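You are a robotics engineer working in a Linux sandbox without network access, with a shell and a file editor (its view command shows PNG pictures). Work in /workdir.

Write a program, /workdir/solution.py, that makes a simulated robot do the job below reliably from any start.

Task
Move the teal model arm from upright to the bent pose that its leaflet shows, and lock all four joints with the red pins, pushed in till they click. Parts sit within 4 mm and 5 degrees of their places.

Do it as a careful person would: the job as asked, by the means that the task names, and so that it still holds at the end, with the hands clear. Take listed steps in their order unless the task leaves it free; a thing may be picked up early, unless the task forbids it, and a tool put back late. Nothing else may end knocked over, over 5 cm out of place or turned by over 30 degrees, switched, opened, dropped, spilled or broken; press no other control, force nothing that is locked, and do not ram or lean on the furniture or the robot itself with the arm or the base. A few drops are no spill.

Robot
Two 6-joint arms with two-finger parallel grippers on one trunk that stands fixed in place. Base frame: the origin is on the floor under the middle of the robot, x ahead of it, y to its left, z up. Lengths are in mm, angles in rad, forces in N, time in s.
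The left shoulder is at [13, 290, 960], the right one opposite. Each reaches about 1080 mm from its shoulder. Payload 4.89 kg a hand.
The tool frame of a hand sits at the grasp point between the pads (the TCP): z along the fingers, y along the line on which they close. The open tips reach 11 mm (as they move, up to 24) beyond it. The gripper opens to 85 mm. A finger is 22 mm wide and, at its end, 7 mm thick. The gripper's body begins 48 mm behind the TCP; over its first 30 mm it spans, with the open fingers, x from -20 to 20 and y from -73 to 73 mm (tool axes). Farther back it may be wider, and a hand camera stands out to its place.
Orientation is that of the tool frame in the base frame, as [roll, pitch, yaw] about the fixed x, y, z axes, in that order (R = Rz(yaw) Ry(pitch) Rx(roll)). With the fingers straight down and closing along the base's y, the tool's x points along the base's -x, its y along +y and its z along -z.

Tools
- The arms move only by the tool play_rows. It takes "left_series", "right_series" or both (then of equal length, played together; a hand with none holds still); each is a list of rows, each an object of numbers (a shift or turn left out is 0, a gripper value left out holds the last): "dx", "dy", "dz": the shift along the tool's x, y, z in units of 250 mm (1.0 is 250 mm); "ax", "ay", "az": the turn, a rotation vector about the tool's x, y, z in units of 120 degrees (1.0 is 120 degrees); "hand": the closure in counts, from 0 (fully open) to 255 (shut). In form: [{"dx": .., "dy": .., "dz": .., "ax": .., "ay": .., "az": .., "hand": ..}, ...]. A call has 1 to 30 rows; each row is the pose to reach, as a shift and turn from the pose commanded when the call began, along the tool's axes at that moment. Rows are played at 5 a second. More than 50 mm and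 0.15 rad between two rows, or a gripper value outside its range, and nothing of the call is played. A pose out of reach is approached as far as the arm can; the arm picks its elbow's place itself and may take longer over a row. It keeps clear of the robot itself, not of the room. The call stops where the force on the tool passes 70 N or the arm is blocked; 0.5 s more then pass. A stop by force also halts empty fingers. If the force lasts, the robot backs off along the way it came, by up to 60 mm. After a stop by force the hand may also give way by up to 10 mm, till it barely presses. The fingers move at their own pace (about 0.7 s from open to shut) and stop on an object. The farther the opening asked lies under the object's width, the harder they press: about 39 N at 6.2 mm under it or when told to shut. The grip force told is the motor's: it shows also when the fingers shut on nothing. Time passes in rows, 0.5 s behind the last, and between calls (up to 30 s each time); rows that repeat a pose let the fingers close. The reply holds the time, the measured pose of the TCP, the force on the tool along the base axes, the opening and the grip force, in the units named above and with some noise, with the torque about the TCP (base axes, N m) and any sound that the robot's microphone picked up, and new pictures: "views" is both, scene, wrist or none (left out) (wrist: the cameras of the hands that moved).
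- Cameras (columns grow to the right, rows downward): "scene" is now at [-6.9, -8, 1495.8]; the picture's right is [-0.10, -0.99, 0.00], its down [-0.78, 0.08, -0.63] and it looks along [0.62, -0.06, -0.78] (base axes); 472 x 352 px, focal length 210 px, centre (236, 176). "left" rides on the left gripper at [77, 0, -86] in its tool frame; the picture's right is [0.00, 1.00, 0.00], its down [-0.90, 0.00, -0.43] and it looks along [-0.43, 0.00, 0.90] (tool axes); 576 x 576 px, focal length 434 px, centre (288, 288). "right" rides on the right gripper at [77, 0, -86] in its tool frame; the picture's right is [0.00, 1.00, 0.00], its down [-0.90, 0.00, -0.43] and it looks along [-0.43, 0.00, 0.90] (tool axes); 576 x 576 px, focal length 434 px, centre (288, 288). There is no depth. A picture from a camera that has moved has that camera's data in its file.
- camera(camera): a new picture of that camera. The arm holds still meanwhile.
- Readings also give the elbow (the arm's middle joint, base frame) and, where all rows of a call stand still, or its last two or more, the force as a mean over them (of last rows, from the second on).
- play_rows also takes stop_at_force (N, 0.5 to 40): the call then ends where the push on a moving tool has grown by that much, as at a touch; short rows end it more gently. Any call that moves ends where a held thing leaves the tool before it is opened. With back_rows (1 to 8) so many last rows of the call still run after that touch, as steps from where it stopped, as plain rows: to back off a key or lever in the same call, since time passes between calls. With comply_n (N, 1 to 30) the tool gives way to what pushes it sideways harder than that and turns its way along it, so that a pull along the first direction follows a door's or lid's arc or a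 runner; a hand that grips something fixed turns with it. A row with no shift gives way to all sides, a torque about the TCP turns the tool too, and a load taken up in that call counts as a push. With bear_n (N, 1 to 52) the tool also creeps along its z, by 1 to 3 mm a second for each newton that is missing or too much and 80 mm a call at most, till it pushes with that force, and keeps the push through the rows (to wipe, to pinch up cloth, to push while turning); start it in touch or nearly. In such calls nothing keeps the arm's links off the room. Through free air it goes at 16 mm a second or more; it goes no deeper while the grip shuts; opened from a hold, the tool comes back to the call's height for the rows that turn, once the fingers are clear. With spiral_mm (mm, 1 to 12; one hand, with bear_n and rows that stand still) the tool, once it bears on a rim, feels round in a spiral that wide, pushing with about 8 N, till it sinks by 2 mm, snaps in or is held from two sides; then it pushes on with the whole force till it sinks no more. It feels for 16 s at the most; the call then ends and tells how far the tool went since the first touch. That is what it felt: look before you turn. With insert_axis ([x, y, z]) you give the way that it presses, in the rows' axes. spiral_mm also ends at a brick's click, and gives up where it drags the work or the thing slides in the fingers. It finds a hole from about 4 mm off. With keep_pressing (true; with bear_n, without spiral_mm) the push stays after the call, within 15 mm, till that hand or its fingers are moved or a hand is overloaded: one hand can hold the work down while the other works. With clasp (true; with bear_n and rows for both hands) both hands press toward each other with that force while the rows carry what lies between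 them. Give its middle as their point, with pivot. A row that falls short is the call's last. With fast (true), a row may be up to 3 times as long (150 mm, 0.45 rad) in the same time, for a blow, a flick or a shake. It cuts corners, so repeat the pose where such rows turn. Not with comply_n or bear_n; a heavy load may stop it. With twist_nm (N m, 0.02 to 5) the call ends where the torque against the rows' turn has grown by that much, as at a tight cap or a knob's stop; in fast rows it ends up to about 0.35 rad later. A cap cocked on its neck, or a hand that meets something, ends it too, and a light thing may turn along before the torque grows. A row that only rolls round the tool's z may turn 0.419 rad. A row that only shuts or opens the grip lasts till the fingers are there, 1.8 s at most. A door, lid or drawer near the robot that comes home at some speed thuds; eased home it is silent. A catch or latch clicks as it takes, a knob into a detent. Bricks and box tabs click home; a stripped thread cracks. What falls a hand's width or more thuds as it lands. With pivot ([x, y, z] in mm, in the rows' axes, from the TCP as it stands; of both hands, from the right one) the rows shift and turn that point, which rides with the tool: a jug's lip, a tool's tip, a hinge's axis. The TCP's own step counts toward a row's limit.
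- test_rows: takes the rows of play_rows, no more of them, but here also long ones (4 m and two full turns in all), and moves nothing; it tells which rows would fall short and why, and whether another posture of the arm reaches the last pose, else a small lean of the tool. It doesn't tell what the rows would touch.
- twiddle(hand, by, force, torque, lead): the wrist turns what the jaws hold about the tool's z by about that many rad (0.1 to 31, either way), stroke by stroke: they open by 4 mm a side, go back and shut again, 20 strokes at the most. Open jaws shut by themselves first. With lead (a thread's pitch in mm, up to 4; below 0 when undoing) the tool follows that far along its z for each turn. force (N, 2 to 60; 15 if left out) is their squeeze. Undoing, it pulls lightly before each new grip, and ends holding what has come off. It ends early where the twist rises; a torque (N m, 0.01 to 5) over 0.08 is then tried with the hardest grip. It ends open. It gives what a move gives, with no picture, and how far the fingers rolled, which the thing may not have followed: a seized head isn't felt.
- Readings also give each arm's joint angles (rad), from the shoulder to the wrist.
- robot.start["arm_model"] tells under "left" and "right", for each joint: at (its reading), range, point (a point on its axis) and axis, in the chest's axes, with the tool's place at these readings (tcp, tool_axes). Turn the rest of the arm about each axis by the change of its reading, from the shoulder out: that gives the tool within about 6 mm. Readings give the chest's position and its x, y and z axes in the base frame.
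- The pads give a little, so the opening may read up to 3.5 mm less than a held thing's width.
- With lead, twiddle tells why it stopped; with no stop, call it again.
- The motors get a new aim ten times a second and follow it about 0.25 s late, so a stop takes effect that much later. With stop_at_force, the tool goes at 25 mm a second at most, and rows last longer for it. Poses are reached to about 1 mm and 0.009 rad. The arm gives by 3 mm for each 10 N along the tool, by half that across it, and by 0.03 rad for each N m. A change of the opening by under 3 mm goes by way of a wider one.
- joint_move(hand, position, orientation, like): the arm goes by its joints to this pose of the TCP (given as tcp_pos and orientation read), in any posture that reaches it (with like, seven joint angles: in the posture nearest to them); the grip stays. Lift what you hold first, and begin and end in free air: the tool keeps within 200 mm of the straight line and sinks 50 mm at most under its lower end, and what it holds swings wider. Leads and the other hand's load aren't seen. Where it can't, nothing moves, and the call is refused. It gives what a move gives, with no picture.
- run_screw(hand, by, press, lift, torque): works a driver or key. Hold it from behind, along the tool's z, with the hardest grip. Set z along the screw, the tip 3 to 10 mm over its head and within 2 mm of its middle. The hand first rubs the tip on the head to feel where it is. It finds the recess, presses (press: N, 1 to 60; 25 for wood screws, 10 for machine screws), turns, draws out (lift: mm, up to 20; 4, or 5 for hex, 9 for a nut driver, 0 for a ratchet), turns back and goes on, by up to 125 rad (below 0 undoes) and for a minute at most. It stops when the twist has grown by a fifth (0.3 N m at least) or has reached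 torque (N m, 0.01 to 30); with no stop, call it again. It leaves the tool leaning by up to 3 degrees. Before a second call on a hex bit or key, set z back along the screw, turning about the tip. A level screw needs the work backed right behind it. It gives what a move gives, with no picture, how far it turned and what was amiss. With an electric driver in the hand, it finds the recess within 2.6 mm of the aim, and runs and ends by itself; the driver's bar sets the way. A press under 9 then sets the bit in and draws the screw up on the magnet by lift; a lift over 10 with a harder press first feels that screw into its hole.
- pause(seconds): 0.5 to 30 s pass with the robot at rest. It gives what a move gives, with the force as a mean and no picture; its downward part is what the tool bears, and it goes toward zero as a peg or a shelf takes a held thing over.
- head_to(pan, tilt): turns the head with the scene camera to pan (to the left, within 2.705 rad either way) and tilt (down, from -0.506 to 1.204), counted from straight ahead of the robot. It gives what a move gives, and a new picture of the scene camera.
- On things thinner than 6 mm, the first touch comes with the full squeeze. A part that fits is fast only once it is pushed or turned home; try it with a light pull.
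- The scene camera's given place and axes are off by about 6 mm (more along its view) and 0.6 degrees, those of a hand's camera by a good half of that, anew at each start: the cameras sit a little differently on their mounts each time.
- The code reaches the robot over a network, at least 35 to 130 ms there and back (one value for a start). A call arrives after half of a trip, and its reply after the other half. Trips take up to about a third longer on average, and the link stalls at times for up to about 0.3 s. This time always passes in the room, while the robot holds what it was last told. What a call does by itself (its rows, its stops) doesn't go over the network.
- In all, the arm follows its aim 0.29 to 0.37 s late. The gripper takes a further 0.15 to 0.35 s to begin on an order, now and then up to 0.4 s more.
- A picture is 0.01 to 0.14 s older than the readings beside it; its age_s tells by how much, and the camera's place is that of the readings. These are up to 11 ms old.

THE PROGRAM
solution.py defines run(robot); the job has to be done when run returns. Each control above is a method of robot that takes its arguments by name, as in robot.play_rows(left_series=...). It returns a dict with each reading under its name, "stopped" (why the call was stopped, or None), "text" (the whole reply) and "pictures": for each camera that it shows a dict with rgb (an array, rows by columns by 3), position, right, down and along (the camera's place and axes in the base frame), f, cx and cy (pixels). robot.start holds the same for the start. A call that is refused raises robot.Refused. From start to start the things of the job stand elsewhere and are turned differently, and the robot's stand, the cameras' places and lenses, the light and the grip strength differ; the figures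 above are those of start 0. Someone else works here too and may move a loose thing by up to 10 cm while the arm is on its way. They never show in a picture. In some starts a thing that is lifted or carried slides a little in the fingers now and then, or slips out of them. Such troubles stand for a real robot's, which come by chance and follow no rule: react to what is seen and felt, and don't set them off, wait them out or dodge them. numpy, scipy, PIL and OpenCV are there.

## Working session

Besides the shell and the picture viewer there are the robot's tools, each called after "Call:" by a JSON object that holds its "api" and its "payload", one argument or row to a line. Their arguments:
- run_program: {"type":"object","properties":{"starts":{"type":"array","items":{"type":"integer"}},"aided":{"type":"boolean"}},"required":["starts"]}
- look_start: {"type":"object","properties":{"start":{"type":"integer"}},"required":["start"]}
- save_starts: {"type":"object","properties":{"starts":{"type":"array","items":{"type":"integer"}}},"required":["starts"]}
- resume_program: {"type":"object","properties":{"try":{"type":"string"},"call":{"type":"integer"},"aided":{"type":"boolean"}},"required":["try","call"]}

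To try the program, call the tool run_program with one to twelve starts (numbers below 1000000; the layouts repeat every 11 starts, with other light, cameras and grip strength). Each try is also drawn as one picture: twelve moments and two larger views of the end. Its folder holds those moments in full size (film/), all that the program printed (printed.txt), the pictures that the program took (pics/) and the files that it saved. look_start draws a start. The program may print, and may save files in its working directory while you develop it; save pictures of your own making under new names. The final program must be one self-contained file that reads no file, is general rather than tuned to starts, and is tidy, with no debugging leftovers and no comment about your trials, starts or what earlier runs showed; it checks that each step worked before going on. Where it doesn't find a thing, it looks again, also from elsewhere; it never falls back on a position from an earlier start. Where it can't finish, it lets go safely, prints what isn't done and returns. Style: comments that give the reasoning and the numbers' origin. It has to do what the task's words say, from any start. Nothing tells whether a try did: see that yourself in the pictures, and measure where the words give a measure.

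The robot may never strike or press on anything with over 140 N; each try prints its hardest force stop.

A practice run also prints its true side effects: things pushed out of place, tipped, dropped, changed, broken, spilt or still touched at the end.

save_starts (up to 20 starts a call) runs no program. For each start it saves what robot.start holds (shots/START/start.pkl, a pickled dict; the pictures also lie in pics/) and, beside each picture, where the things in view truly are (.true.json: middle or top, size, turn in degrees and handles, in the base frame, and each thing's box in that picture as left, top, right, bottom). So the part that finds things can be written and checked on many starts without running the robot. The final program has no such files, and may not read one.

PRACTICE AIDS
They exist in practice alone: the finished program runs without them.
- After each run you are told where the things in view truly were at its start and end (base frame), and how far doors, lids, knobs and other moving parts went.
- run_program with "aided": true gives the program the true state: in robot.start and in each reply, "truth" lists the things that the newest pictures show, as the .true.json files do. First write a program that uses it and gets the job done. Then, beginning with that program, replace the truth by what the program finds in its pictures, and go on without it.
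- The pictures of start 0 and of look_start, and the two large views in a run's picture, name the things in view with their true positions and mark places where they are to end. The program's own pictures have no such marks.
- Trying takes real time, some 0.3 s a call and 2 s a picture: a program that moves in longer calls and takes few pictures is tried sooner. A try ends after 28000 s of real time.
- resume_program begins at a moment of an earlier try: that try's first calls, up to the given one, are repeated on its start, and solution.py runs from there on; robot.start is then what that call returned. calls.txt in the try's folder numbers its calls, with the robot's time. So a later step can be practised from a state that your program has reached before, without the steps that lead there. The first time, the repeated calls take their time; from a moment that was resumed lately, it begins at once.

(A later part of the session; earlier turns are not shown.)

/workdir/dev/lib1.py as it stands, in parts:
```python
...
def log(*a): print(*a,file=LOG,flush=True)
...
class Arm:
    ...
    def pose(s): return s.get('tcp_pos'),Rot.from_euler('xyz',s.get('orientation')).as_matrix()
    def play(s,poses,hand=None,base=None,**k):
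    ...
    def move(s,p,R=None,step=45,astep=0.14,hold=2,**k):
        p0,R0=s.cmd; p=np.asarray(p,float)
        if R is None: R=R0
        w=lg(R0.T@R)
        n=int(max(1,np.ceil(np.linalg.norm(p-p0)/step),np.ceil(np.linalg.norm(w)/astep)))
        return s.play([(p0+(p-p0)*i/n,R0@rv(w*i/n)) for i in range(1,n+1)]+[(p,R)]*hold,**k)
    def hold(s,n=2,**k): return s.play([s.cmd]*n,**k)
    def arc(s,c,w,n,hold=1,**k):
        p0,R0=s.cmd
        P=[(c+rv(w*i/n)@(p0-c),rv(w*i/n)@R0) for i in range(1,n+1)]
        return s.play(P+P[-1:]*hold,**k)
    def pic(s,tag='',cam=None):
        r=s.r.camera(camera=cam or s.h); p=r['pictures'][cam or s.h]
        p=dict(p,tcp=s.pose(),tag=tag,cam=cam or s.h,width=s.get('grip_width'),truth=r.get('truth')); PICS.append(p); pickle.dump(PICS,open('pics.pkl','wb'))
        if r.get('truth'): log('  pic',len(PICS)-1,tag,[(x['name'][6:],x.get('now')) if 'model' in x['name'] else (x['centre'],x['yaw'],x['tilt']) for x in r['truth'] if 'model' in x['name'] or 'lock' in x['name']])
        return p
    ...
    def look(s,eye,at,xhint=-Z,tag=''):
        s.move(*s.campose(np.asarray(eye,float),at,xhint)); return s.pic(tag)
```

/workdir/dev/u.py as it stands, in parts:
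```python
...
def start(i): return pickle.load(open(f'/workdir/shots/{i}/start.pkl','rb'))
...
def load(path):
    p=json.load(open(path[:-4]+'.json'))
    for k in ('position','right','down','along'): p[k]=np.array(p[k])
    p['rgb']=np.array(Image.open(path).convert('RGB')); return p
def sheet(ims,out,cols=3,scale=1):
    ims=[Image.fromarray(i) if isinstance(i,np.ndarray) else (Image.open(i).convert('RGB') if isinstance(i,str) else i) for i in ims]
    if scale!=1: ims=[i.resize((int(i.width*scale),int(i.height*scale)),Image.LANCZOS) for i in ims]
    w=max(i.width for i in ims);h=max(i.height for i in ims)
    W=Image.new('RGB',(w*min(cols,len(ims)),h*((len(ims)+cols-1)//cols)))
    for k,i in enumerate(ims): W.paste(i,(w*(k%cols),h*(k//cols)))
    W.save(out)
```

View /workdir/pics/a.png

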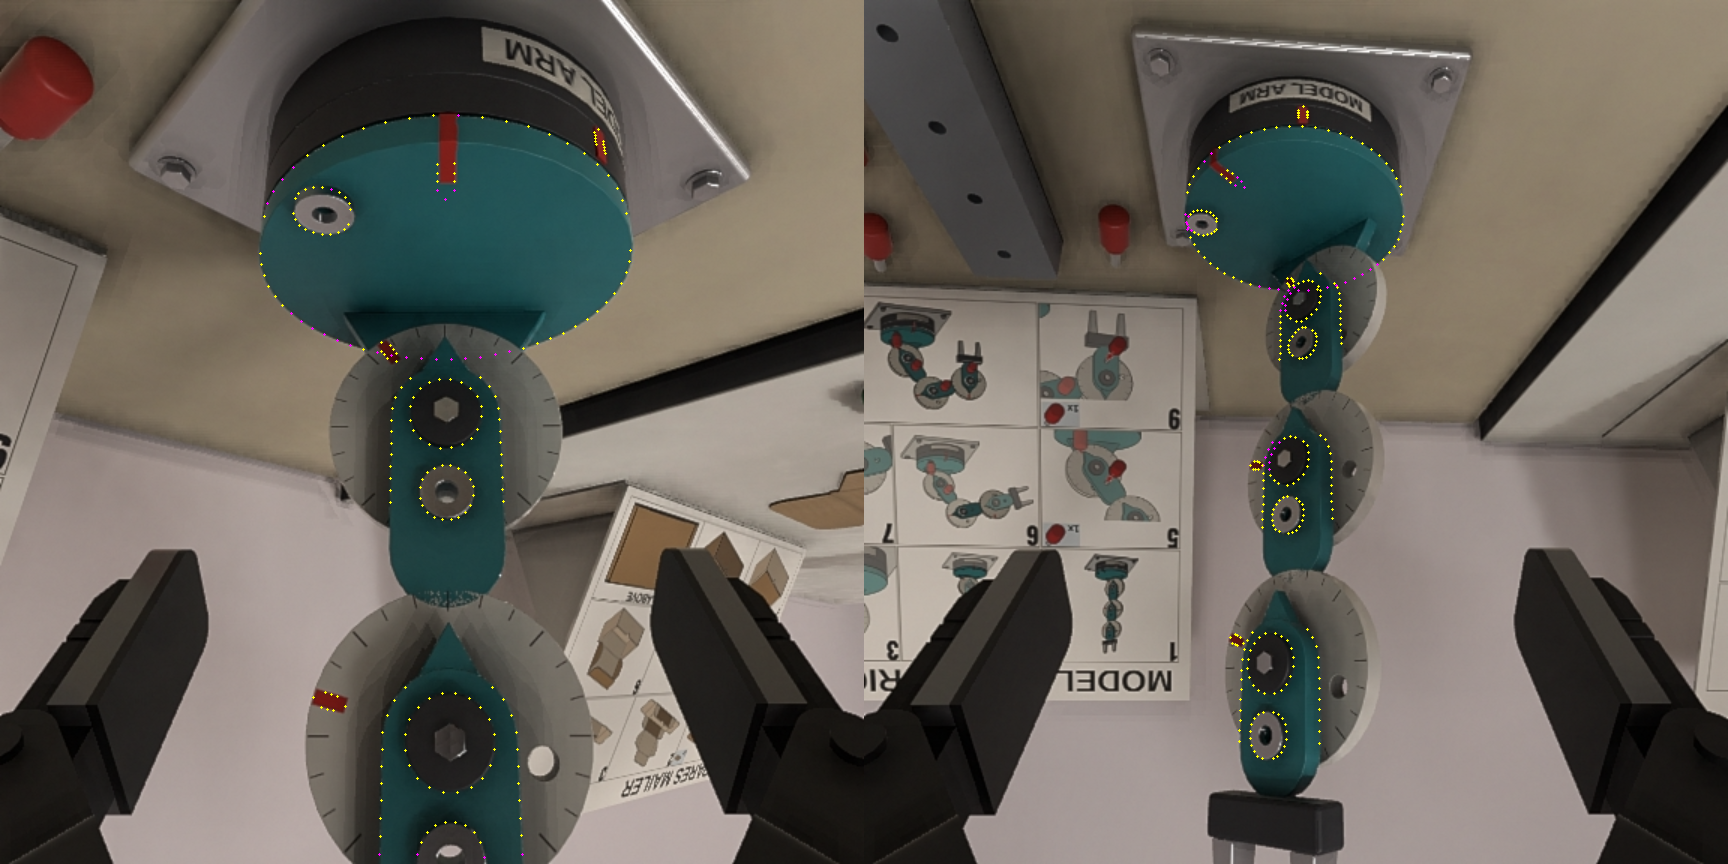

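```bash
cd /workdir/dev; cat > kin.py <<'E'
import numpy as np, pickle
from scipy.spatial.transform import Rotation as Rot
X,Y,Z=np.eye(3)
def unit(v):
    v=np.asarray(v,float); return v/np.linalg.norm(v)
def frame(z,x):
    z=unit(z); x=np.asarray(x,float); x=unit(x-z*(x@z)); return np.column_stack([x,np.cross(z,x),z])
def rv(v): return Rot.from_rotvec(v).as_matrix()
def lg(R): return Rot.from_matrix(R).as_rotvec()
class Kin:
    def __init__(s,st,h):
        m=st['arm_model'][h]; J=[0,1,3,4,5,6]; o=np.array(st['chest position'])
        s.at=np.array(m['at'])[J]; s.rng=np.array(m['range'])[J]; s.pt=np.array(m['point'])[J]+o; s.ax=np.array(m['axis'])[J]; s.tcp=np.array(m['tcp'])+o; s.R=np.array(m['tool_axes']).T
    def fk(s,q):
        R=np.eye(3);t=np.zeros(3);P=[];A=[]
        for p,a,d in zip(s.pt,s.ax,q-s.at):
            P.append(R@p+t);A.append(R@a); r=rv(a*d); t=t+R@(p-r@p); R=R@r
        return R@s.tcp+t,R@s.R,np.array(P),np.array(A)
    def ik(s,p,R,q):
        q=np.array(q,float)
        for i in range(60):
            t,Q,P,A=s.fk(q); e=np.r_[(p-t)/300,lg(R@Q.T)]
            if np.linalg.norm(e)<1e-4: return q
            J=np.r_[np.cross(A,t-P).T/300,A.T]; d=np.linalg.solve(J.T@J+1e-4*np.eye(6),J.T@e); q+=d*min(1,.4/abs(d).max())
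        return None
E
python3 -c "
from kin import *
np.set_printoptions(precision=2,suppress=True,linewidth=200)
st=pickle.load(open('../shots/2/start.pkl','rb'))
R=Kin(st,'right');L=Kin(st,'left')
for q in ([.83,1.3,1.09,3.96,2.6,-1.57],[.87,1.25,1.2,4.03,2.64,-1.58],[.85,1.22,1.31,4.05,2.39,-2.36],[0.83,1.25,1.15,3.9,2.59,-1.35]):
    t,Q,P,A=R.fk(np.array(q)); print(t.round(),P[2:].round().tolist())
def show(n,K,p,Q,j7=0):
    q=K.ik(np.array(p,float),Q,[.4,.5,1.7,2.3,1.57,j7])
    if q is None: print(n,'none'); return
    P=K.fk(q)[2]; print(n,q,P[3:5].round().tolist())
d=lambda a:np.array([0,np.sin(np.radians(a)),np.cos(np.radians(a))])
O=np.array([655,-5,720.]); S=O+[11,0,88]; E=S+86*d(35)-10*X; W=E+82*d(110)-10*X
for a,tt in ((0,45),(0,0),(35,0)):
    T=rv(Z*np.radians(tt)); e=d(a+35); tip=S+86*d(a)+27*d(a+90)
    show(f'L sh {a} {tt}',L,O+T@(tip+24*e-O),T@frame(-e,d(a+125)))
for a in (35,110):
  for off,sx in ((-75,90),(-75,-90),(-45,90),(-45,-90)):
    e=d(a+off); show(f'L el {a} {off} {sx}',L,E+82*d(a)+46*e,frame(-e,d(a+off+sx)),1.5*np.sign(sx))
for a in (110,180):
  for off,sx in ((-120,90),(-120,-90)):
    e=d(a+off); show(f'L wr {a} {off} {sx}',L,W+55*d(a)+15*d(a-90)+24*e,frame(-e,d(a+off+sx)),1.5*np.sign(sx))
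s,c=np.sin(np.radians(50)),np.cos(np.radians(50))
for n,h in (('sh',S+24*d(35)),('el',E+24*d(110)),('wr',W+24*d(180))):
  for ph in (0,-30,-60):
    u=d(ph); z=s*X-c*u; show(f'R {n} {ph}',R,h-23*X-20*z,frame(z,u),-2.3)
for az in (0,30,60,90):
    u=-rv(Z*np.radians(az))@X; z=-s*Z-c*u; show(f'R tt {az}',R,O+[-34,-31,70]-20*z,frame(z,u))
for az in (0,-30,-60):
    a=rv(Z*np.radians(az))@X; z=s*a-c*Z; show(f'R stage {az}',R,np.array([530,-10,729])-20*z,frame(z,Z),-2.3)
"
```

```text
[655. 122. 887.] [[331.0, -113.0, 1074.0], [512.0, 84.0, 787.0], [418.0, 170.0, 787.0], [516.0, 150.0, 887.0]]
[615. 117. 893.] [[315.0, -107.0, 1094.0], [476.0, 84.0, 792.0], [379.0, 166.0, 792.0], [476.0, 145.0, 892.0]]
[616. 148. 876.] [[318.0, -116.0, 1106.0], [467.0, 53.0, 785.0], [371.0, 137.0, 785.0], [474.0, 144.0, 881.0]]
[654. 123. 896.] [[327.0, -118.0, 1094.0], [506.0, 78.0, 805.0], [412.0, 163.0, 805.0], [515.0, 150.0, 901.0]]
L sh 0 45 [ 0.3   0.45  1.93  2.93  1.3  -0.4 ] [[493.0, 276.0, 1059.0], [455.0, 155.0, 1059.0]]
L sh 0 0 [ 0.18  0.54  1.64  2.3   0.97 -1.35] [[591.0, 317.0, 1100.0], [568.0, 192.0, 1100.0]]
L sh 35 0 [-0.05  0.7   1.82  2.38  0.35 -1.72] [[561.0, 438.0, 968.0], [567.0, 311.0, 968.0]]
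L el 35 -75 90 [ 0.54  0.77  0.95  1.31  2.15 -0.91] [[643.0, 62.0, 1206.0], [577.0, -47.0, 1206.0]]
L el 35 -75 -90 [ 0.54  0.77  0.95  1.31  2.15 -4.05] [[643.0, 62.0, 1206.0], [577.0, -47.0, 1206.0]]
L el 35 -45 90 [ 0.37  0.52  1.28  1.74  1.73 -1.19] [[610.0, 196.0, 1236.0], [563.0, 78.0, 1236.0]]
L el 35 -45 -90 [ 0.37  0.52  1.28  1.74  1.73 -4.33] [[610.0, 196.0, 1236.0], [563.0, 78.0, 1236.0]]
L el 110 -75 90 [-0.    0.48  1.79  2.27  0.96 -1.57] [[556.0, 414.0, 1086.0], [556.0, 287.0, 1086.0]]
L el 110 -75 -90 [-0.    0.48  1.79  2.27  0.96 -4.71] [[556.0, 414.0, 1086.0], [556.0, 287.0, 1086.0]]
L el 110 -45 90 [-0.16  0.6   1.86  2.13  0.46 -1.94] [[542.0, 492.0, 1005.0], [563.0, 367.0, 1005.0]]
L el 110 -45 -90 [-0.16  0.6   1.86  2.13  0.46 -5.08] [[542.0, 492.0, 1005.0], [563.0, 367.0, 1005.0]]
L wr 110 -120 90 [ 0.25  0.52  1.63  2.11  1.74 -1.32] [[581.0, 280.0, 1112.0], [549.0, 157.0, 1112.0]]
L wr 110 -120 -90 [ 0.25  0.52  1.63  2.11  1.74 -4.46] [[581.0, 280.0, 1112.0], [549.0, 157.0, 1112.0]]
L wr 180 -120 90 [-0.14  0.69  1.9   2.36  0.54 -1.84] [[532.0, 479.0, 952.0], [550.0, 353.0, 952.0]]
L wr 180 -120 -90 [-0.14  0.69  1.9   2.36  0.54 -4.99] [[532.0, 479.0, 952.0], [550.0, 353.0, 952.0]]
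R sh 0 [ 0.61  0.76  1.86  3.4   2.02 -2.72] [[456.0, -136.0, 926.0], [384.0, -32.0, 926.0]]
R sh -30 [ 0.47  0.8   1.99  3.76  1.63 -2.45] [[450.0, -214.0, 891.0], [393.0, -101.0, 891.0]]
R sh -60 [ 0.35  0.96  1.99  4.18  1.31 -2.08] [[455.0, -268.0, 818.0], [411.0, -149.0, 818.0]]
R el 0 [ 0.7   0.72  1.75  3.21  2.09 -2.65] [[457.0, -78.0, 971.0], [376.0, 19.0, 971.0]]
R el -30 [ 0.58  0.73  1.9   3.6   1.72 -2.39] [[455.0, -154.0, 934.0], [385.0, -48.0, 934.0]]
R el -60 [ 0.47  0.88  1.93  4.05  1.42 -2.04] [[461.0, -207.0, 860.0], [403.0, -94.0, 860.0]]
R wr 0 [ 0.77  0.85  1.62  3.18  2.14 -2.58] [[457.0, -23.0, 930.0], [368.0, 68.0, 930.0]]
R wr -30 [ 0.67  0.87  1.78  3.61  1.8  -2.34] [[456.0, -98.0, 890.0], [377.0, 2.0, 890.0]]
R wr -60 [ 0.58  1.01  1.8   4.05  1.52 -2.  ] [[465.0, -149.0, 816.0], [395.0, -42.0, 816.0]]
R tt 0 [0.53 0.71 1.97 3.31 1.9  0.42] [[447.0, -187.0, 932.0], [383.0, -77.0, 932.0]]
R tt 30 [ 0.36  0.68  2.07  3.44  1.47 -0.13] [[448.0, -266.0, 927.0], [403.0, -147.0, 927.0]]
R tt 60 [ 0.21  0.66  2.04  3.21  1.07 -0.71] [[478.0, -324.0, 942.0], [451.0, -200.0, 942.0]]
R tt 90 [ 0.14  0.65  1.87  2.64  0.88 -1.39] [[541.0, -344.0, 979.0], [523.0, -219.0, 979.0]]
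R stage 0 [ 0.71  0.92  2.07  3.72  2.1  -2.63] [[356.0, -155.0, 831.0], [273.0, -59.0, 831.0]]
R stage -30 [ 0.82  0.88  1.87  3.01  2.41 -1.92] [[383.0, -67.0, 871.0], [290.0, 20.0, 871.0]]
R stage -60 [ 0.81  0.89  1.55  2.11  2.4  -1.14] [[457.0, 8.0, 929.0], [364.0, 95.0, 930.0]]
```

```bash
cd /workdir; cat dev/lib1.py > solution.py; cat >> solution.py <<'E'
def run(robot):
    L=Arm(robot,'left'); A=Arm(robot,'right')
    L.move([450,300,1050])
    s,c=np.sin(np.radians(50)),np.cos(np.radians(50))
    A.move([500,-200,950],frame(-Z,-Y))
    u=unit([0,-.3,1]); R=frame(s*X-c*u,u)
    rng=np.random.default_rng(0)
    for k in range(4):
        T=np.array([570,-20,860.])+rng.uniform(-20,20,3)
        log('--- integrate')
        A.move(T-X*10,R); A.move(T,R,step=3,hold=2)
        for i in range(5):
            p,Q=A.pose(); A.move(A.cmd[0]+(T-p),hold=1); log('      err',(A.pose()[0]-T).round(1))
        log('--- slow advance')
        for i in range(4):
            T=T+X*4; A.move(A.cmd[0]+X*4,step=1,hold=1); log('      err',(A.pose()[0]-T).round(1))
        log('--- reapproach')
        C=T.copy()
        for i in range(4):
            A.play([(C-X*8,R)]*2+[(C-X*d,R) for d in (6,4,2,0,0)]); e=A.pose()[0]-T; log('      err',e.round(1)); C-=e
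E
```

```text
(no output)
```

Call:
{"api": "run_program", "payload": {
  "starts": [2],
  "aided": true
}}

```text
start 2: the program ran to its end; ended at 106 s after 62 calls; force stops 0; side effects: none; picture: runs/007_start2/film.png
truly, at the start (base frame, mm): lock pin middle [720.0, -110.0, 729.0], turned -99.0 degrees; lock pin middle [591.0, -286.0, 729.0], turned 123.0 degrees; lock pin middle [737.0, -258.0, 729.0], turned -109.0 degrees; lock pin middle [641.0, -230.0, 729.0], turned 78.0 degrees; model arm hand middle [648.0, -12.0, 1010.0], turned to -0.0 degrees (shut -15.0, open 90.0); model arm forearm middle [656.0, -4.0, 952.0], turned to -0.0 degrees (shut -15.0, open 95.0); model arm upper link middle [664.0, 3.0, 869.0], turned to -0.0 degrees (shut -15.0, open 55.0); model arm turntable middle [664.0, 4.0, 779.0], turned to 45.0 degrees (shut -20.0, open 65.0); backup battery middle [585.0, 275.0, 748.0], turned -87.0 degrees; fuse packet middle [490.0, 270.0, 748.0], turned -95.0 degrees; pin holder middle [645.0, -170.0, 734.0], turned -90.0 degrees; servo motor middle [397.0, 275.0, 749.0], turned -84.0 degrees; brown mailer right inner wall middle [446.0, 366.0, 741.0], turned to 0.0 degrees (shut 90.0, open 0.0)
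truly, at the end (base frame, mm): lock pin middle [720.0, -110.0, 729.0], turned -99.0 degrees; lock pin middle [737.0, -258.0, 729.0], turned -109.0 degrees; lock pin middle [641.0, -230.0, 729.0], turned 78.0 degrees; model arm upper link middle [664.0, 3.0, 869.0], turned to -0.0 degrees (shut -15.0, open 55.0); model arm turntable middle [664.0, 4.0, 779.0], turned to 45.0 degrees (shut -20.0, open 65.0); model arm forearm middle [656.0, -4.0, 952.0], turned to -0.0 degrees (shut -15.0, open 95.0); model arm hand middle [648.0, -12.0, 1010.0], turned to -0.0 degrees (shut -15.0, open 90.0); pin holder middle [645.0, -170.0, 734.0], turned -90.0 degrees; backup battery middle [585.0, 275.0, 748.0], turned -87.0 degrees; fuse packet middle [490.0, 270.0, 748.0], turned -95.0 degrees; servo motor middle [397.0, 275.0, 749.0], turned -84.0 degrees; brown mailer right inner wall middle [446.0, 366.0, 741.0], turned to 0.0 degrees (shut 90.0, open 0.0); brown mailer right wall top middle [446.0, 400.0, 741.0], turned to 0.0 degrees (shut 90.0, open 0.0); brown mailer right outer wall middle [446.0, 435.0, 741.0], turned to -0.0 degrees (shut 90.0, open 0.0); brown mailer right back ear middle [534.0, 445.0, 741.0], turned to 0.0 degrees (shut 90.0, open 0.0); brown mailer right front ear middle [358.0, 445.0, 741.0], turned to -0.0 degrees (shut 90.0, open 0.0)
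truly, parts that move: model arm hand turns from -15 (shut) to 90 (open) degrees: -0 at the start, -0 to -0 on the way, -0 at the end; model arm forearm turns from -15 (shut) to 95 (open) degrees: -0 at the start, -0 to -0 on the way, -0 at the end; model arm upper link turns from -15 (shut) to 55 (open) degrees: -0 at the start, -0 to -0 on the way, -0 at the end; model arm turntable turns from -20 (shut) to 65 (open) degrees: 45 at the start, 45 to 45 on the way, 45 at the end; brown mailer right inner wall turns from 90 (shut) to 0 (open) degrees: 0 at the start, 0 to 0 on the way, 0 at the end; brown mailer right wall top turns from 90 (shut) to 0 (open) degrees: 0 at the start, 0 to 0 on the way, 0 at the end; brown mailer right outer wall turns from 90 (shut) to 0 (open) degrees: -0 at the start, -0 to -0 on the way, -0 at the end; brown mailer right back ear turns from 90 (shut) to 0 (open) degrees: 0 at the start, 0 to 0 on the way, 0 at the end
```

```bash
cd /workdir; d=$(ls -d runs/*/ | tail -1); grep -E "err|---" $d/log.txt | tr -s ' ' | tr '\n' ' ' | sed 's/---/\n/g; s/err//g'; echo; sed -n 4,14p $d/log.txt | tr -s ' '| cut -c1-60
```

```text
 integrate   [-0.6 0.1 -0.3]   [-0.4 0.1 0.7]   [ 0.7 -0.1 -0.3]   [-0.6 0.2 0.7]   [ 0.5 -0.2 -0.3] 
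 slow advance   [ 0.8 0.1 -0.1]   [-0.1 -0.5 -0. ]   [-0.1 -0.2 0.5]   [ 0.3 -0.1 0.3] 
 reapproach   [-0.2 -0.1 0.5]   [ 0.5 0.1 -1.3]   [-0.1 0. 0.4]   [-0.2 0.2 0.5] 
 integrate   [ 0.5 -0.6 0.6]   [-0.7 -1.4 -0.4]   [0.5 0.3 0.2]   [-0.8 0.7 0.3]   [ 0.2 0.3 -0.7] 
 slow advance   [-0.4 0.5 -0.6]   [-0.8 -0.1 -0.7]   [-0.2 0.4 -0.4]   [ 0.4 -0.6 -0.4] 
 reapproach   [-0.8 -0.5 -0.2]   [0.7 1.3 0.4]   [ 0.1 -0. -0. ]   [ 0.2 -0.6 -0. ] 
 integrate   [-0.3 -0.3 0.2]   [ 0.6 -0.5 1.4]   [ 0.8 0.3 -0.7]   [-0.1 -0.3 -0. ]   [-0.1 -0.2 -0. ] 
 slow advance   [0.5 1. 1. ]   [0.9 0.3 0.8]   [0.9 1.2 0.7]   [ 0.2 1.7 -0.1] 
 reapproach   [0.7 1.4 0.1]   [-0.9 0.5 -0.8]   [-0.7 -0.9 1.2]   [ 1.2 -1.3 -0.8] 
 integrate   [-0.2 -0.2 -0.4]   [-0.2 -0.2 -0.4]   [-0.2 -0.2 0.6]   [-0.2 0.9 -0.3]   [-0.3 -0.2 -0.2] 
 slow advance   [-0. -0.8 0.1]   [-0.3 -0.9 0.1]   [-0.3 -0.9 0.9]   [-0. -0.3 1.1] 
 reapproach   [ 0.8 0.3 -1.1]   [-0.1 -1.1 1.8]   [ 0.3 0.4 -0.1]   [-0.1 0.3 -0.6] 
t=9.4 r [564.8 -28.7 842.7] e [-0.7 0.5 1.1] [-4 1 -3] F [ 0
t=11.4 r [576.1 -29.3 841.2] e [ 0.6 -0.1 -0.4] [-4 1 -3] F 
t=12.5 r [574.9 -29.1 841.3] e [ 0. 0. -0.8] [-4 1 -3] F [0.
 err [-0.6 0.1 -0.3]
t=13.6 r [575.1 -29.1 842.3] e [-0.3 0.1 -0.1] [-4 1 -3] F [
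 err [-0.4 0.1 0.7]
t=14.8 r [576.2 -29.3 841.3] e [ 0.4 0. -0.5] [-4 1 -3] F [-
 err [ 0.7 -0.1 -0.3]
t=15.9 r [574.9 -29. 842.3] e [-0.2 0.2 0.2] [-4 1 -3] F [-0
 err [-0.6 0.2 0.7]
t=17.1 r [576. -29.4 841.3] e [ 0.3 0.1 -0.1] [-4 1 -3] F [0
```

```bash
cd /workdir; cat dev/lib1.py > solution.py; cat >> solution.py <<'E'
d=lambda a:np.array([0,np.sin(np.radians(a)),np.cos(np.radians(a))])
def settle(A,T,R=None,tol=.6,n=6):
    for i in range(n):
        e=T-A.pose()[0]
        if np.linalg.norm(e)<tol: return
        A.move(A.cmd[0]+.7*e,hold=1)
cnt=lambda w:int(round((85.3-w)/.335))
s,c=np.sin(np.radians(50)),np.cos(np.radians(50))
def pins(A):
    t=A.r.camera(camera='right')['truth']
    return [(np.array(x['centre']),np.array([-np.sin(np.radians(x['yaw'])),np.cos(np.radians(x['yaw'])),0])) for x in t if x['name']=='lock pin']
def fetch(A,cen,a):
    h=cen-12*a; x=a if a[1]<0 and a[0]<0.5 or a[0]<-.5 else -a
    R=frame(-Z,x); T=h+Z*(24.3-9+2)
    A.move([540,-200,900],frame(-Z,-Y)); A.move(T+Z*130,R,hand=cnt(34)); A.pic('over'); A.move(T+Z*40); A.pic('pre'); A.move(T,stop_at_force=8); A.hold(4,hand=255); A.pic('held')
    A.move(T+Z*100)
    Q=frame(-Z,X*np.sign(x@a)+[0,-1e-3,0]); P=np.array([520,-20,729+17.3])
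    A.move(P+Z*100,frame(-Z,-Y)); A.move(P+Z*30,Q); A.pic('carried'); A.move(P-Z*2,stop_at_force=4); A.hold(3,hand=cnt(30)); A.move(P+Z*70)
    R=frame(s*X-c*Z,Z); A.move([500,-20,830],frame(-Z,-Y)); A.move(P-R[:,2]*60,R,hand=cnt(34)); p=A.pic('stagepre')
    cen,a=min(pins(A),key=lambda k:np.linalg.norm(k[0]-P)); h=cen-14*a
    R=frame(s*a-c*Z,Z); corner=h*[1,1,0]+Z*721.5; T=corner+R[:,0]*11-R[:,2]*24.3
    A.move(T-R[:,2]*20,R); A.move(T,stop_at_force=8); settle(A,T); A.pic('around'); A.hold(4,hand=255); A.pic('held2')
    cen,a=min(pins(A),key=lambda k:np.linalg.norm(k[0]-P)); p,R=A.pose()
    tip=R.T@(cen+24*a-p); tip[1]=0; ax=R.T@a; ax[1]=0
    log('tip',tip,'axis',ax)
    A.move(T+Z*100); A.pic('lifted')
    return tip,unit(ax)
def insert(A,tip,ax,hole,n,u):
    R=frame(n,u)@frame(ax,X).T; T=hole-R@tip
    A.move(T-n*50,R); A.pic('far'); A.move(T-n*4,step=10); settle(A,T-n*4); A.pic('near')
    p0=A.cmd[0].copy()
    for k in (8,11,14,17,20,23,26,29,32):
        r=A.move(p0+n*k,step=1.5,hold=2,stop_at_force=30); log('   depth',(A.pose()[0]-T)@n)
        if 'click' in r['text'] or r['stopped']: break
    A.pic('in'); A.hold(3,hand=cnt(30)); A.move(A.cmd[0]-n*40); A.pic('out'); A.move(A.cmd[0]-n*40)
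def run(robot):
    L=Arm(robot,'left'); A=Arm(robot,'right')
    T0=[x for x in robot.start['truth'] if x['name']=='lock pin']
    T0=[(np.array(x['centre']),np.array([-np.sin(np.radians(x['yaw'])),np.cos(np.radians(x['yaw'])),0])) for x in T0]
    T0.sort(key=lambda k:k[0][1])
    O=np.array([655,-5,720.]); S=O+[11,0,88]
    L.move([480,300,1080])
    A.look([500,-200,1000],O+Z*100); A.look([560,-130,980],O+Z*50,-Y); A.look([460,-40,960],O+Z*90)
    Tt=rv(Z*np.radians(45)); e=d(35); tip=S+86*Z+27*Y
    P=O+Tt@(tip+24*e-O); R=Tt@frame(-e,d(125))
    L.move(P-R[:,2]*50,R,hand=cnt(26)); L.move(P,stop_at_force=8); L.hold(4,hand=255); A.pic('lgrip')
    for i in (20,20,3,2): L.arc(O,-Z*np.radians(i),6,hold=2); A.pic('tt')
    L.hold(3,hand=cnt(26)); L.move(L.cmd[0]-L.cmd[1][:,2]*60); A.pic('rel'); L.move(L.cmd[0]+[0,60,60])
    tip,ax=fetch(A,*T0[0])
    A.move([500,-80,880],frame(-Z,-Y))
    insert(A,tip,ax,O+[-34,-31.5,50],-Z,unit([-1,-.5,0]))
    A.look([460,-40,960],O+Z*130)
    P=S+86*Z+27*Y+24*e; R=frame(-e,d(125))
    L.move(P-R[:,2]*50,R,hand=cnt(26)); L.move(P,stop_at_force=8); L.hold(4,hand=255); A.pic('lgrip')
    for i in (15,15,3,2,1,1): L.arc(S,-X*np.radians(i),6,hold=2); p=A.pic('sh')
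    q=[x['now'] for x in p['truth'] if x['name']=='model arm upper link'][0]
    L.arc(S,-X*np.radians(35-q),2,hold=2)
    L.hold(3,hand=cnt(26)); L.move(L.cmd[0]-L.cmd[1][:,2]*60); A.pic('rel'); L.move(L.cmd[0]+[0,30,60])
    tip,ax=fetch(A,*T0[1])
    insert(A,tip,ax,S+24*d(35)-7*X,X,d(-25))
    A.look([460,-40,960],O+Z*130,-Y)
E
```

```text
(no output)
```

Call:
{"api": "run_program", "payload": {
  "starts": [2],
  "aided": true
}}

```text
start 2: the program crashed; ended at 129 s after 90 calls; force stops 3, the hardest at 70 N; side effects: none; picture: runs/008_start2/film.png
truly, at the start (base frame, mm): lock pin middle [720.0, -110.0, 729.0], turned -99.0 degrees; lock pin middle [591.0, -286.0, 729.0], turned 123.0 degrees; lock pin middle [737.0, -258.0, 729.0], turned -109.0 degrees; lock pin middle [641.0, -230.0, 729.0], turned 78.0 degrees; model arm hand middle [648.0, -12.0, 1010.0], turned to -0.0 degrees (shut -15.0, open 90.0); model arm forearm middle [656.0, -4.0, 952.0], turned to -0.0 degrees (shut -15.0, open 95.0); model arm upper link middle [664.0, 3.0, 869.0], turned to -0.0 degrees (shut -15.0, open 55.0); model arm turntable middle [664.0, 4.0, 779.0], turned to 45.0 degrees (shut -20.0, open 65.0); backup battery middle [585.0, 275.0, 748.0], turned -87.0 degrees; fuse packet middle [490.0, 270.0, 748.0], turned -95.0 degrees; pin holder middle [645.0, -170.0, 734.0], turned -90.0 degrees; servo motor middle [397.0, 275.0, 749.0], turned -84.0 degrees; brown mailer right inner wall middle [446.0, 366.0, 741.0], turned to 0.0 degrees (shut 90.0, open 0.0)
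truly, at the end (base frame, mm): lock pin middle [548.0, -54.0, 729.0], turned 161.0 degrees; lock pin middle [737.0, -258.0, 729.0], turned -109.0 degrees; lock pin middle [641.0, -230.0, 729.0], turned 78.0 degrees; model arm upper link middle [660.0, 6.0, 869.0], turned to -0.0 degrees (shut -15.0, open 55.0); model arm forearm middle [656.0, -3.0, 952.0], turned to -0.0 degrees (shut -15.0, open 95.0); model arm hand middle [651.0, -14.0, 1010.0], turned to -0.0 degrees (shut -15.0, open 90.0); model arm turntable middle [661.0, 7.0, 779.0], turned to 64.0 degrees (shut -20.0, open 65.0); backup battery middle [585.0, 275.0, 748.0], turned -87.0 degrees; pin holder middle [646.0, -172.0, 734.0], turned -91.0 degrees; fuse packet middle [490.0, 270.0, 748.0], turned -95.0 degrees; servo motor middle [397.0, 275.0, 749.0], turned -84.0 degrees; brown mailer right inner wall middle [446.0, 366.0, 741.0], turned to 0.0 degrees (shut 90.0, open 0.0); brown mailer right lid wing middle [623.0, 455.0, 741.0], turned to 0.0 degrees (shut 90.0, open 0.0); brown mailer right back ear middle [534.0, 445.0, 741.0], turned to 0.0 degrees (shut 90.0, open 0.0); brown mailer right wall top middle [446.0, 400.0, 741.0], turned to 0.0 degrees (shut 90.0, open 0.0); leaflet middle [879.0, -275.0, 853.0], turned -90.0 degrees
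truly, parts that move: model arm hand turns from -15 (shut) to 90 (open) degrees: -0 at the start, -0 to -0 on the way, -0 at the end; model arm forearm turns from -15 (shut) to 95 (open) degrees: -0 at the start, -0 to -0 on the way, -0 at the end; model arm upper link turns from -15 (shut) to 55 (open) degrees: -0 at the start, -0 to -0 on the way, -0 at the end; model arm turntable turns from -20 (shut) to 65 (open) degrees: 45 at the start, 0.3 to 65 on the way, 64 at the end; brown mailer right inner wall turns from 90 (shut) to 0 (open) degrees: 0 at the start, 0 to 0 on the way, 0 at the end; brown mailer right wall top turns from 90 (shut) to 0 (open) degrees: 0 at the start, 0 to 0 on the way, 0 at the end; brown mailer right outer wall turns from 90 (shut) to 0 (open) degrees: -0 at the start, -0 to -0 on the way, -0 at the end; brown mailer right back ear turns from 90 (shut) to 0 (open) degrees: 0 at the start, 0 to 0 on the way, 0 at the end
Traceback (most recent call last):
  File "solution.py", line 114, in run
    L.arc(S,-X*np.radians(35-q),2,hold=2)
    ~~~~~^^^^^^^^^^^^^^^^^^^^^^^^^^^^^^^^
  File "solution.py", line 47, in arc
    return s.play(P+P[-1:]*hold,**k)
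           ~~~~~~^^^^^^^^^^^^^^^^^^^
  File "solution.py", line 29, in play
    s.last=s.r.play_rows(**{s.h+'_series':rows},**k)
           ~~~~~~~~~~~~~^^^^^^^^^^^^^^^^^^^^^^^^^^^^
Refused: row 1 steps farther than a row can; nothing moved
```

```bash
cd /workdir; cat > dev/sl.sh <<'E'
# short log
sed -E "s/ +/ /g; s/\[ /[/g; s/ \]/]/g; s/\('arm ([a-z])[a-z ]*', ([-0-9.]*)\)/\1\2/g; s/\] \[[-0-9 ]*\] F/] F/; s/ J \[[^]]*\]//; s/\.0,/,/g" "$@"
E
d=$(ls -d runs/*/ | tail -1); sh dev/sl.sh $d/log.txt | sed -E 's/\(\[[^)]*\),? ?//g' | cut -c1-210 | awk 'NR>7' | grep -v "^ pic.*\(over\|pre\|held\|carried\|lifted\|far\|around\)" | head -150
```

```text
t=13.9 l [615. 50.5 957.9] e [1.3 -1.4 3.3] F [0.5 0.2 0.] [0.04 -0.02 0.01] w 25.7 0.0 
t=17.0 l [633.9 31.7 917.5] e [-0.1 0.1 3.8] F [0.2 0.2 0.1] [-0.02 -0.02 0.02] w 25.7 0.1 
t=19.1 l [634.4 32.7 917.2] e [0.4 1.1 3.5] F [2. 1.8 0.] [0.01 -0.08 0.05] w 8.0 21.2 
 pic 3 lgrip [f-0, u-0, h-0, t45.2]
t=21.6 l [647.8 37.1 917.1] e [0.1 0.5 3.4] F [3.2 1.1 5.3] [-0.12 0.1 0.29] w 8.0 20.8 
 pic 4 tt [f-0, u-0, h-0, t26.0]
t=24.1 l [663. 37.4 916.9] e [0.6 0.8 3.2] F [3.6 1.9 8.5] [0.03 0.11 0.24] w 8.0 20.4 
 pic 5 tt [f-0, u0, h0, t5.8]
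t=26.5 l [665.6 36.7 917.1] e [1. 0.6 3.4] F [4.3 2.1 4.6] [-0.01 -0.1 0.] w 8.0 20.4 
 pic 6 tt [f0, u0, h0, t1.7]
t=29.0 l [666.9 36.3 916.9] e [0.9 0.5 3.2] F [3. 1.9 4.7] [-0.04 -0.08 0.14] w 8.0 20.8 heard: click
 pic 7 tt [f-0, u0, h-0, t0.3]
t=31.3 l [666.9 36.3 916.9] e [0.9 0.5 3.2] F [0.1 0.2 0.4] [-0.01 0. 0.01] w 25.8 0.0 
t=32.8 l [666.2 72. 964.3] e [0.2 1.8 1.5] F [0.9 0. -0.6] [-0.01 0.02 0.01] w 25.8 0.0 
 pic 8 rel [f-0, h-0, u0, t0.3]
t=34.5 l [666.2 131. 1023.1] e [0.2 0.8 0.3] F [0. -0.1 -0.3] [-0.01 0.01 0.01] w 25.8 0.1 
t=37.8 r [539.5 -198.6 899.8] e [-0.5 1.4 -0.2] F [-0.9 -0.3 -0.1] [-0.02 -0.01 0.01] w 85.1 0.2 
t=40.6 r [599.4 -277.2 876.6] e [-1.7 2.3 0.3] F [0.2 0. -0.3] [0. 0.02 -0.02] w 33.9 0.0 
t=42.2 r [597.4 -279.2 785.9] e [-3.7 0.3 -0.4] F [-0.6 0.2 -0.2] [0. 0.04 0.01] w 33.9 0.0 
t=45.1 r [598.6 -278.3 746.6] e [-2.5 1.2 0.3] F [-0.2 0.1 0.6] [-0.03 -0.01 -0.04] w 33.9 0.0 
t=47.2 r [598.6 -278.3 746.6] e [-2.5 1.2 0.3] F [-0.2 -0.3 0.3] [0.02 0. 0.] w 17.6 20.5 
t=49.1 r [599.6 -278.3 848.2] e [-1.5 1.2 1.9] F [0.9 0.1 0.5] [0.01 -0.02 -0.01] w 0.2 17.0 heard: thud, thud
t=50.0 r [599.3 -278.3 848.] e [79.3 -258.3 1.7] F [0.2 0.2 -0.4] [0.02 -0.01 -0.02] w 0.2 17.4 stopped in row 2 (right hand): the held thing left the tool; the commanded pose is now the measured one stopped in
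t=54.9 r [521.2 -21. 775.5] e [1.2 -1. -0.8] F [-0.2 0.7 0.1] [0. -0.03 0.] w 0.2 17.4 
t=57.4 r [520.4 -20.3 744.] e [0.4 -0.3 -0.3] F [-0.1 -0.3 1.4] [-0.03 0.01 0.01] w 0.2 16.8 stopped in row 3 (right hand): the force on the tool changed by as much as was asked; the commanded pose now lies on 
t=59.1 r [520.4 -20.3 744.] e [0. 0. 0.] F [0.5 -1. -0.1] [0.02 0. 0.01] w 30.2 0.1 
t=60.7 r [520. -20.3 814.9] e [0. -0.3 -1.4] F [0.5 0.1 0.2] [-0.05 0.01 -0.02] w 30.2 0.1 
t=64.2 r [499.7 -18.7 829.4] e [-0.3 1.3 -0.6] F [0.2 -0.3 -0.3] [0.01 0.01 0.] w 30.2 0.1 
t=67.9 r [473.9 -20.2 784.6] e [-0.1 -0.2 -0.3] F [0.3 0. -0.6] [-0.02 -0.01 0.] w 34.0 0.1 
t=69.9 r [638.9 -89.2 765.7] e [-40.7 14.4 7.3] F [-0.7 -0.2 0.] [0. -0.02 0.] w 34.0 0.0 stopped in row 6 (right hand): the force on the tool passed its limit at 70 N (the readings are from after the stop); th
t=71.2 r [643.4 -90.7 763.8] e [-51.4 15.3 18.3] F [0.5 0. -0.3] [-0.03 -0.03 0.04] w 34.0 0.0 stopped in row 1 (right hand): the force on the tool changed by as much as was asked; the commanded pose now lies o
t=72.4 r [676.8 -100.3 760.8] e [-2.6 1.1 9.8] F [-5.2 0.9 18.7] [0.87 0.34 0.27] w 35.3 2.4 heard: click stops so far: 1, the hardest at 70 N
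t=73.5 r [681.3 -100.8 759.4] e [-10.6 4.6 19.1] F [-29.8 0.8 37.4] [1.75 0.48 1.32] w 37.0 6.5 stops so far: 1, the hardest at 70 N
t=74.6 r [684.2 -103.9 757.6] e [-17.2 5.1 27.] F [0.6 -1. 0.8] [0. 0.05 0.] w 52.6 0.1 stopped in row 2 (right hand): the force on the tool passed its limit at 70 N (the readings are from after the stop); the 
t=75.7 r [686.1 -103.3 756.8] e [-5.5 2.1 7.6] F [-16.2 -3.4 16.4] [0.83 0.2 0.82] w 39.1 2.0 stops so far: 2, the hardest at 70 N
t=77.5 r [688.2 -104.6 755.5] e [-9.5 2.7 14.2] F [-27.5 -1.4 31.2] [1.51 0.41 1.26] w 41.1 7.4 stops so far: 2, the hardest at 70 N
t=78.7 r [695.1 -111. 749.8] e [-7.2 -2.8 15.5] F [1.7 -3.2 1.2] [-0.14 -0.07 -0.34] w 42.6 0.9 stopped in row 2 (right hand): the force on the tool passed its limit at 70 N (the readings are from after the sto
t=80.5 r [692.5 -106.7 752.8] e [-2.6 4.3 3.] F [0.5 -0.1 0.9] [0.02 -0.03 0.01] w 17.8 20.4 stops so far: 3, the hardest at 70 N
tip [17.39498396 0. 55.3068295] axis [0.66366183 0. 0.73217846]
t=82.5 r [690. -103.4 847.2] e [-4.8 2.6 1.7] F [0.1 -0.1 0.] [-0.02 0.01 -0.03] w 17.8 21.3 stops so far: 3, the hardest at 70 N
t=86.3 r [495.7 -78.8 880.6] e [-4.3 1.2 0.6] F [-0.4 0.4 -0.6] [0.02 0.03 -0.01] w 16.9 20.7 stops so far: 3, the hardest at 70 N
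t=89.4 r [594.3 -44.9 875.6] e [-5. 2.4 2.9] F [-0.2 -0.2 0.5] [0.01 0.01 0.03] w 16.9 20.8 stops so far: 3, the hardest at 70 N
t=91.7 r [594.4 -43.8 829.9] e [-4.9 3.5 3.2] F [-0.2 -0.1 -0.2] [-0.02 0.01 -0.02] w 16.9 21.0 stops so far: 3, the hardest at 70 N
t=92.8 r [599.2 -47.4 828.3] e [-3.5 2.4 3.9] F [-0.3 -0.4 0.] [-0.01 -0.01 0.02] w 16.9 20.9 stops so far: 3, the hardest at 70 N
t=94.0 r [599. -47.5 827.] e [-3.8 2.3 3.8] F [0. -0.8 0.4] [-0.02 0. -0.01] w 16.9 20.7 stops so far: 3, the hardest at 70 N
 pic 18 near [u0, t64, f-0, h0.0]
t=96.5 r [598.4 -46.6 819.8] e [-4.4 3.2 4.6] F [-0.1 0.7 2.9] [0.06 -0.07 0.] w 16.9 20.5 stops so far: 3, the hardest at 70 N
 depth 2.860433593401467
t=98.0 r [598.2 -46.9 819.5] e [-4.6 2.9 7.3] F [0.3 -0.1 7.3] [0.12 -0.13 0.01] w 16.9 20.8 stops so far: 3, the hardest at 70 N
 depth 3.1604335934014216
t=99.6 r [598.7 -46.8 811.7] e [-4.1 3. 2.5] F [0.3 -1.2 0.6] [-0.03 -0.01 0.01] w 0.0 15.4 stopped in row 4 (right hand): the held thing left the tool; the commanded pose is now the measured one stops so far: 
 depth 10.960433593401376
 pic 19 in [t64, u0, h0, f-0.0]
t=101.5 r [598.7 -46.9 811.7] e [0. -0.1 0.] F [0. 0.2 0.8] [0.01 -0.01 0.] w 30.0 0.0 stops so far: 3, the hardest at 70 N
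t=102.8 r [598.8 -48.4 850.7] e [0.1 -1.6 -1.] F [-0.5 1. 0.4] [0. 0.02 -0.01] w 30.0 0.1 stops so far: 3, the hardest at 70 N
 pic 20 out [u0, t64, f-0, h0.0]
t=104.3 r [601.7 -46.9 891.3] e [3. -0.1 -0.4] F [0.1 1.4 0.3] [0.01 0.06 0.01] w 30.0 0.1 stops so far: 3, the hardest at 70 N
t=106.0 r [570.3 -19.5 934.5] e [-0.6 0.6 -0.2] F [-0.2 0. -0.7] [0.01 -0.01 -0.03] w 30.0 0.1 stops so far: 3, the hardest at 70 N
 pic 21 [f-0, h0, u0, t64.0]
t=108.1 l [667.2 64.8 954.4] e [1.2 0.4 -0.2] F [-0.7 0. -0.2] [0. 0.01 -0.02] w 25.8 0.2 stops so far: 3, the hardest at 70 N
t=111.2 l [667.9 37.3 914.6] e [1.9 1.5 0.9] F [0. 3.9 1.7] [0.04 0.04 -0.05] w 25.8 0.0 stops so far: 3, the hardest at 70 N
t=113.3 l [667.5 36.1 913.7] e [1.5 0.3 0.] F [-0.4 -0.4 0.9] [-0.03 0. 0.] w 0.0 17.0 stops so far: 3, the hardest at 70 N
 pic 22 lgrip [u-0, f-0, h-0, t64.0]
t=115.8 l [666.8 63.6 900.] e [0.8 1.9 0.5] F [0.1 -0.2 0.4] [-0.01 -0.04 0.02] w 0.0 16.5 stops so far: 3, the hardest at 70 N
 pic 23 sh [u-0, f-0, h-0, t64.0]
t=118.3 l [665.6 83.8 877.5] e [-0.4 0.7 -1.6] F [0.3 0.3 0.1] [0.06 -0.01 -0.02] w 0.0 17.1 stops so far: 3, the hardest at 70 N
 pic 24 sh [u-0, f-0, h-0, t64.0]
t=120.9 l [666.6 87.3 874.1] e [0.6 0.6 -0.3] F [0. 0.5 -0.1] [0. 0.04 -0.03] w 0.0 17.0 stops so far: 3, the hardest at 70 N
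 pic 25 sh [u-0, f-0, h-0, t64.0]
t=123.3 l [666.6 88.8 870.6] e [0.6 -0.2 -0.6] F [-0.2 0. 0.3] [-0.01 0.01 0.] w 0.0 17.2 stops so far: 3, the hardest at 70 N
 pic 26 sh [u-0, f-0, h-0, t64.0]
t=125.9 l [665.7 91. 869.7] e [-0.3 0.9 0.2] F [-0.5 0.9 0.] [-0.03 0.02 0.01] w 0.0 16.7 stops so far: 3, the hardest at 70 N
 pic 27 sh [u-0, f-0, h-0, t64.0]
t=128.4 l [666.1 92.5 867.9] e [0.1 1.4 0.] F [0.1 -0.2 0.1] [0.01 0.03 0.05] w 0.0 17.1 stops so far: 3, the hardest at 70 N
 pic 28 sh [u-0, f-0, h-0, t64.0]
```

```bash
cd /workdir/dev; python3 -c "
from u import *
P=pickle.load(open('../runs/008_start2/pics.pkl','rb'))
print([(i,p['tag']) for i,p in enumerate(P)])
sheet([P[i]['rgb'] for i in (7,9,10,11,16,17)],'../pics/a.png',3,0.9)
for i in (10,11,12): print([(x['centre'],x['yaw'],x['tilt']) for x in P[i]['truth'] if x['name']=='lock pin'])
"; grep "t=57.4" ../runs/008_start2/log.txt | cut -c150-420
```

```text
[(0, ''), (1, ''), (2, ''), (3, 'lgrip'), (4, 'tt'), (5, 'tt'), (6, 'tt'), (7, 'tt'), (8, 'rel'), (9, 'over'), (10, 'pre'), (11, 'held'), (12, 'carried'), (13, 'stagepre'), (14, 'around'), (15, 'held2'), (16, 'lifted'), (17, 'far'), (18, 'near'), (19, 'in'), (20, 'out'), (21, ''), (22, 'lgrip'), (23, 'sh'), (24, 'sh'), (25, 'sh'), (26, 'sh'), (27, 'sh'), (28, 'sh')]
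[([720.0, -110.0, 729.0], -99.0, 90), ([591.0, -286.0, 729.0], 123.0, 90), ([737.0, -258.0, 729.0], -109.0, 90), ([641.0, -230.0, 729.0], 78.0, 90)]
[([720.0, -110.0, 729.0], -99.0, 90), ([590.0, -284.0, 729.0], 123.0, 90), ([737.0, -258.0, 729.0], -109.0, 90), ([641.0, -230.0, 729.0], 78.0, 90)]
[([720.0, -110.0, 729.0], -99.0, 90), ([737.0, -258.0, 729.0], -109.0, 90), ([641.0, -230.0, 729.0], 78.0, 90)]
stopped in row 3 (right hand): the force on the tool changed by as much as was asked; the commanded pose now lies on the row's line, as far along as the tool got stopped in row 3 (right hand): the force on the tool changed by as much as was asked; the commanded pose now 
```

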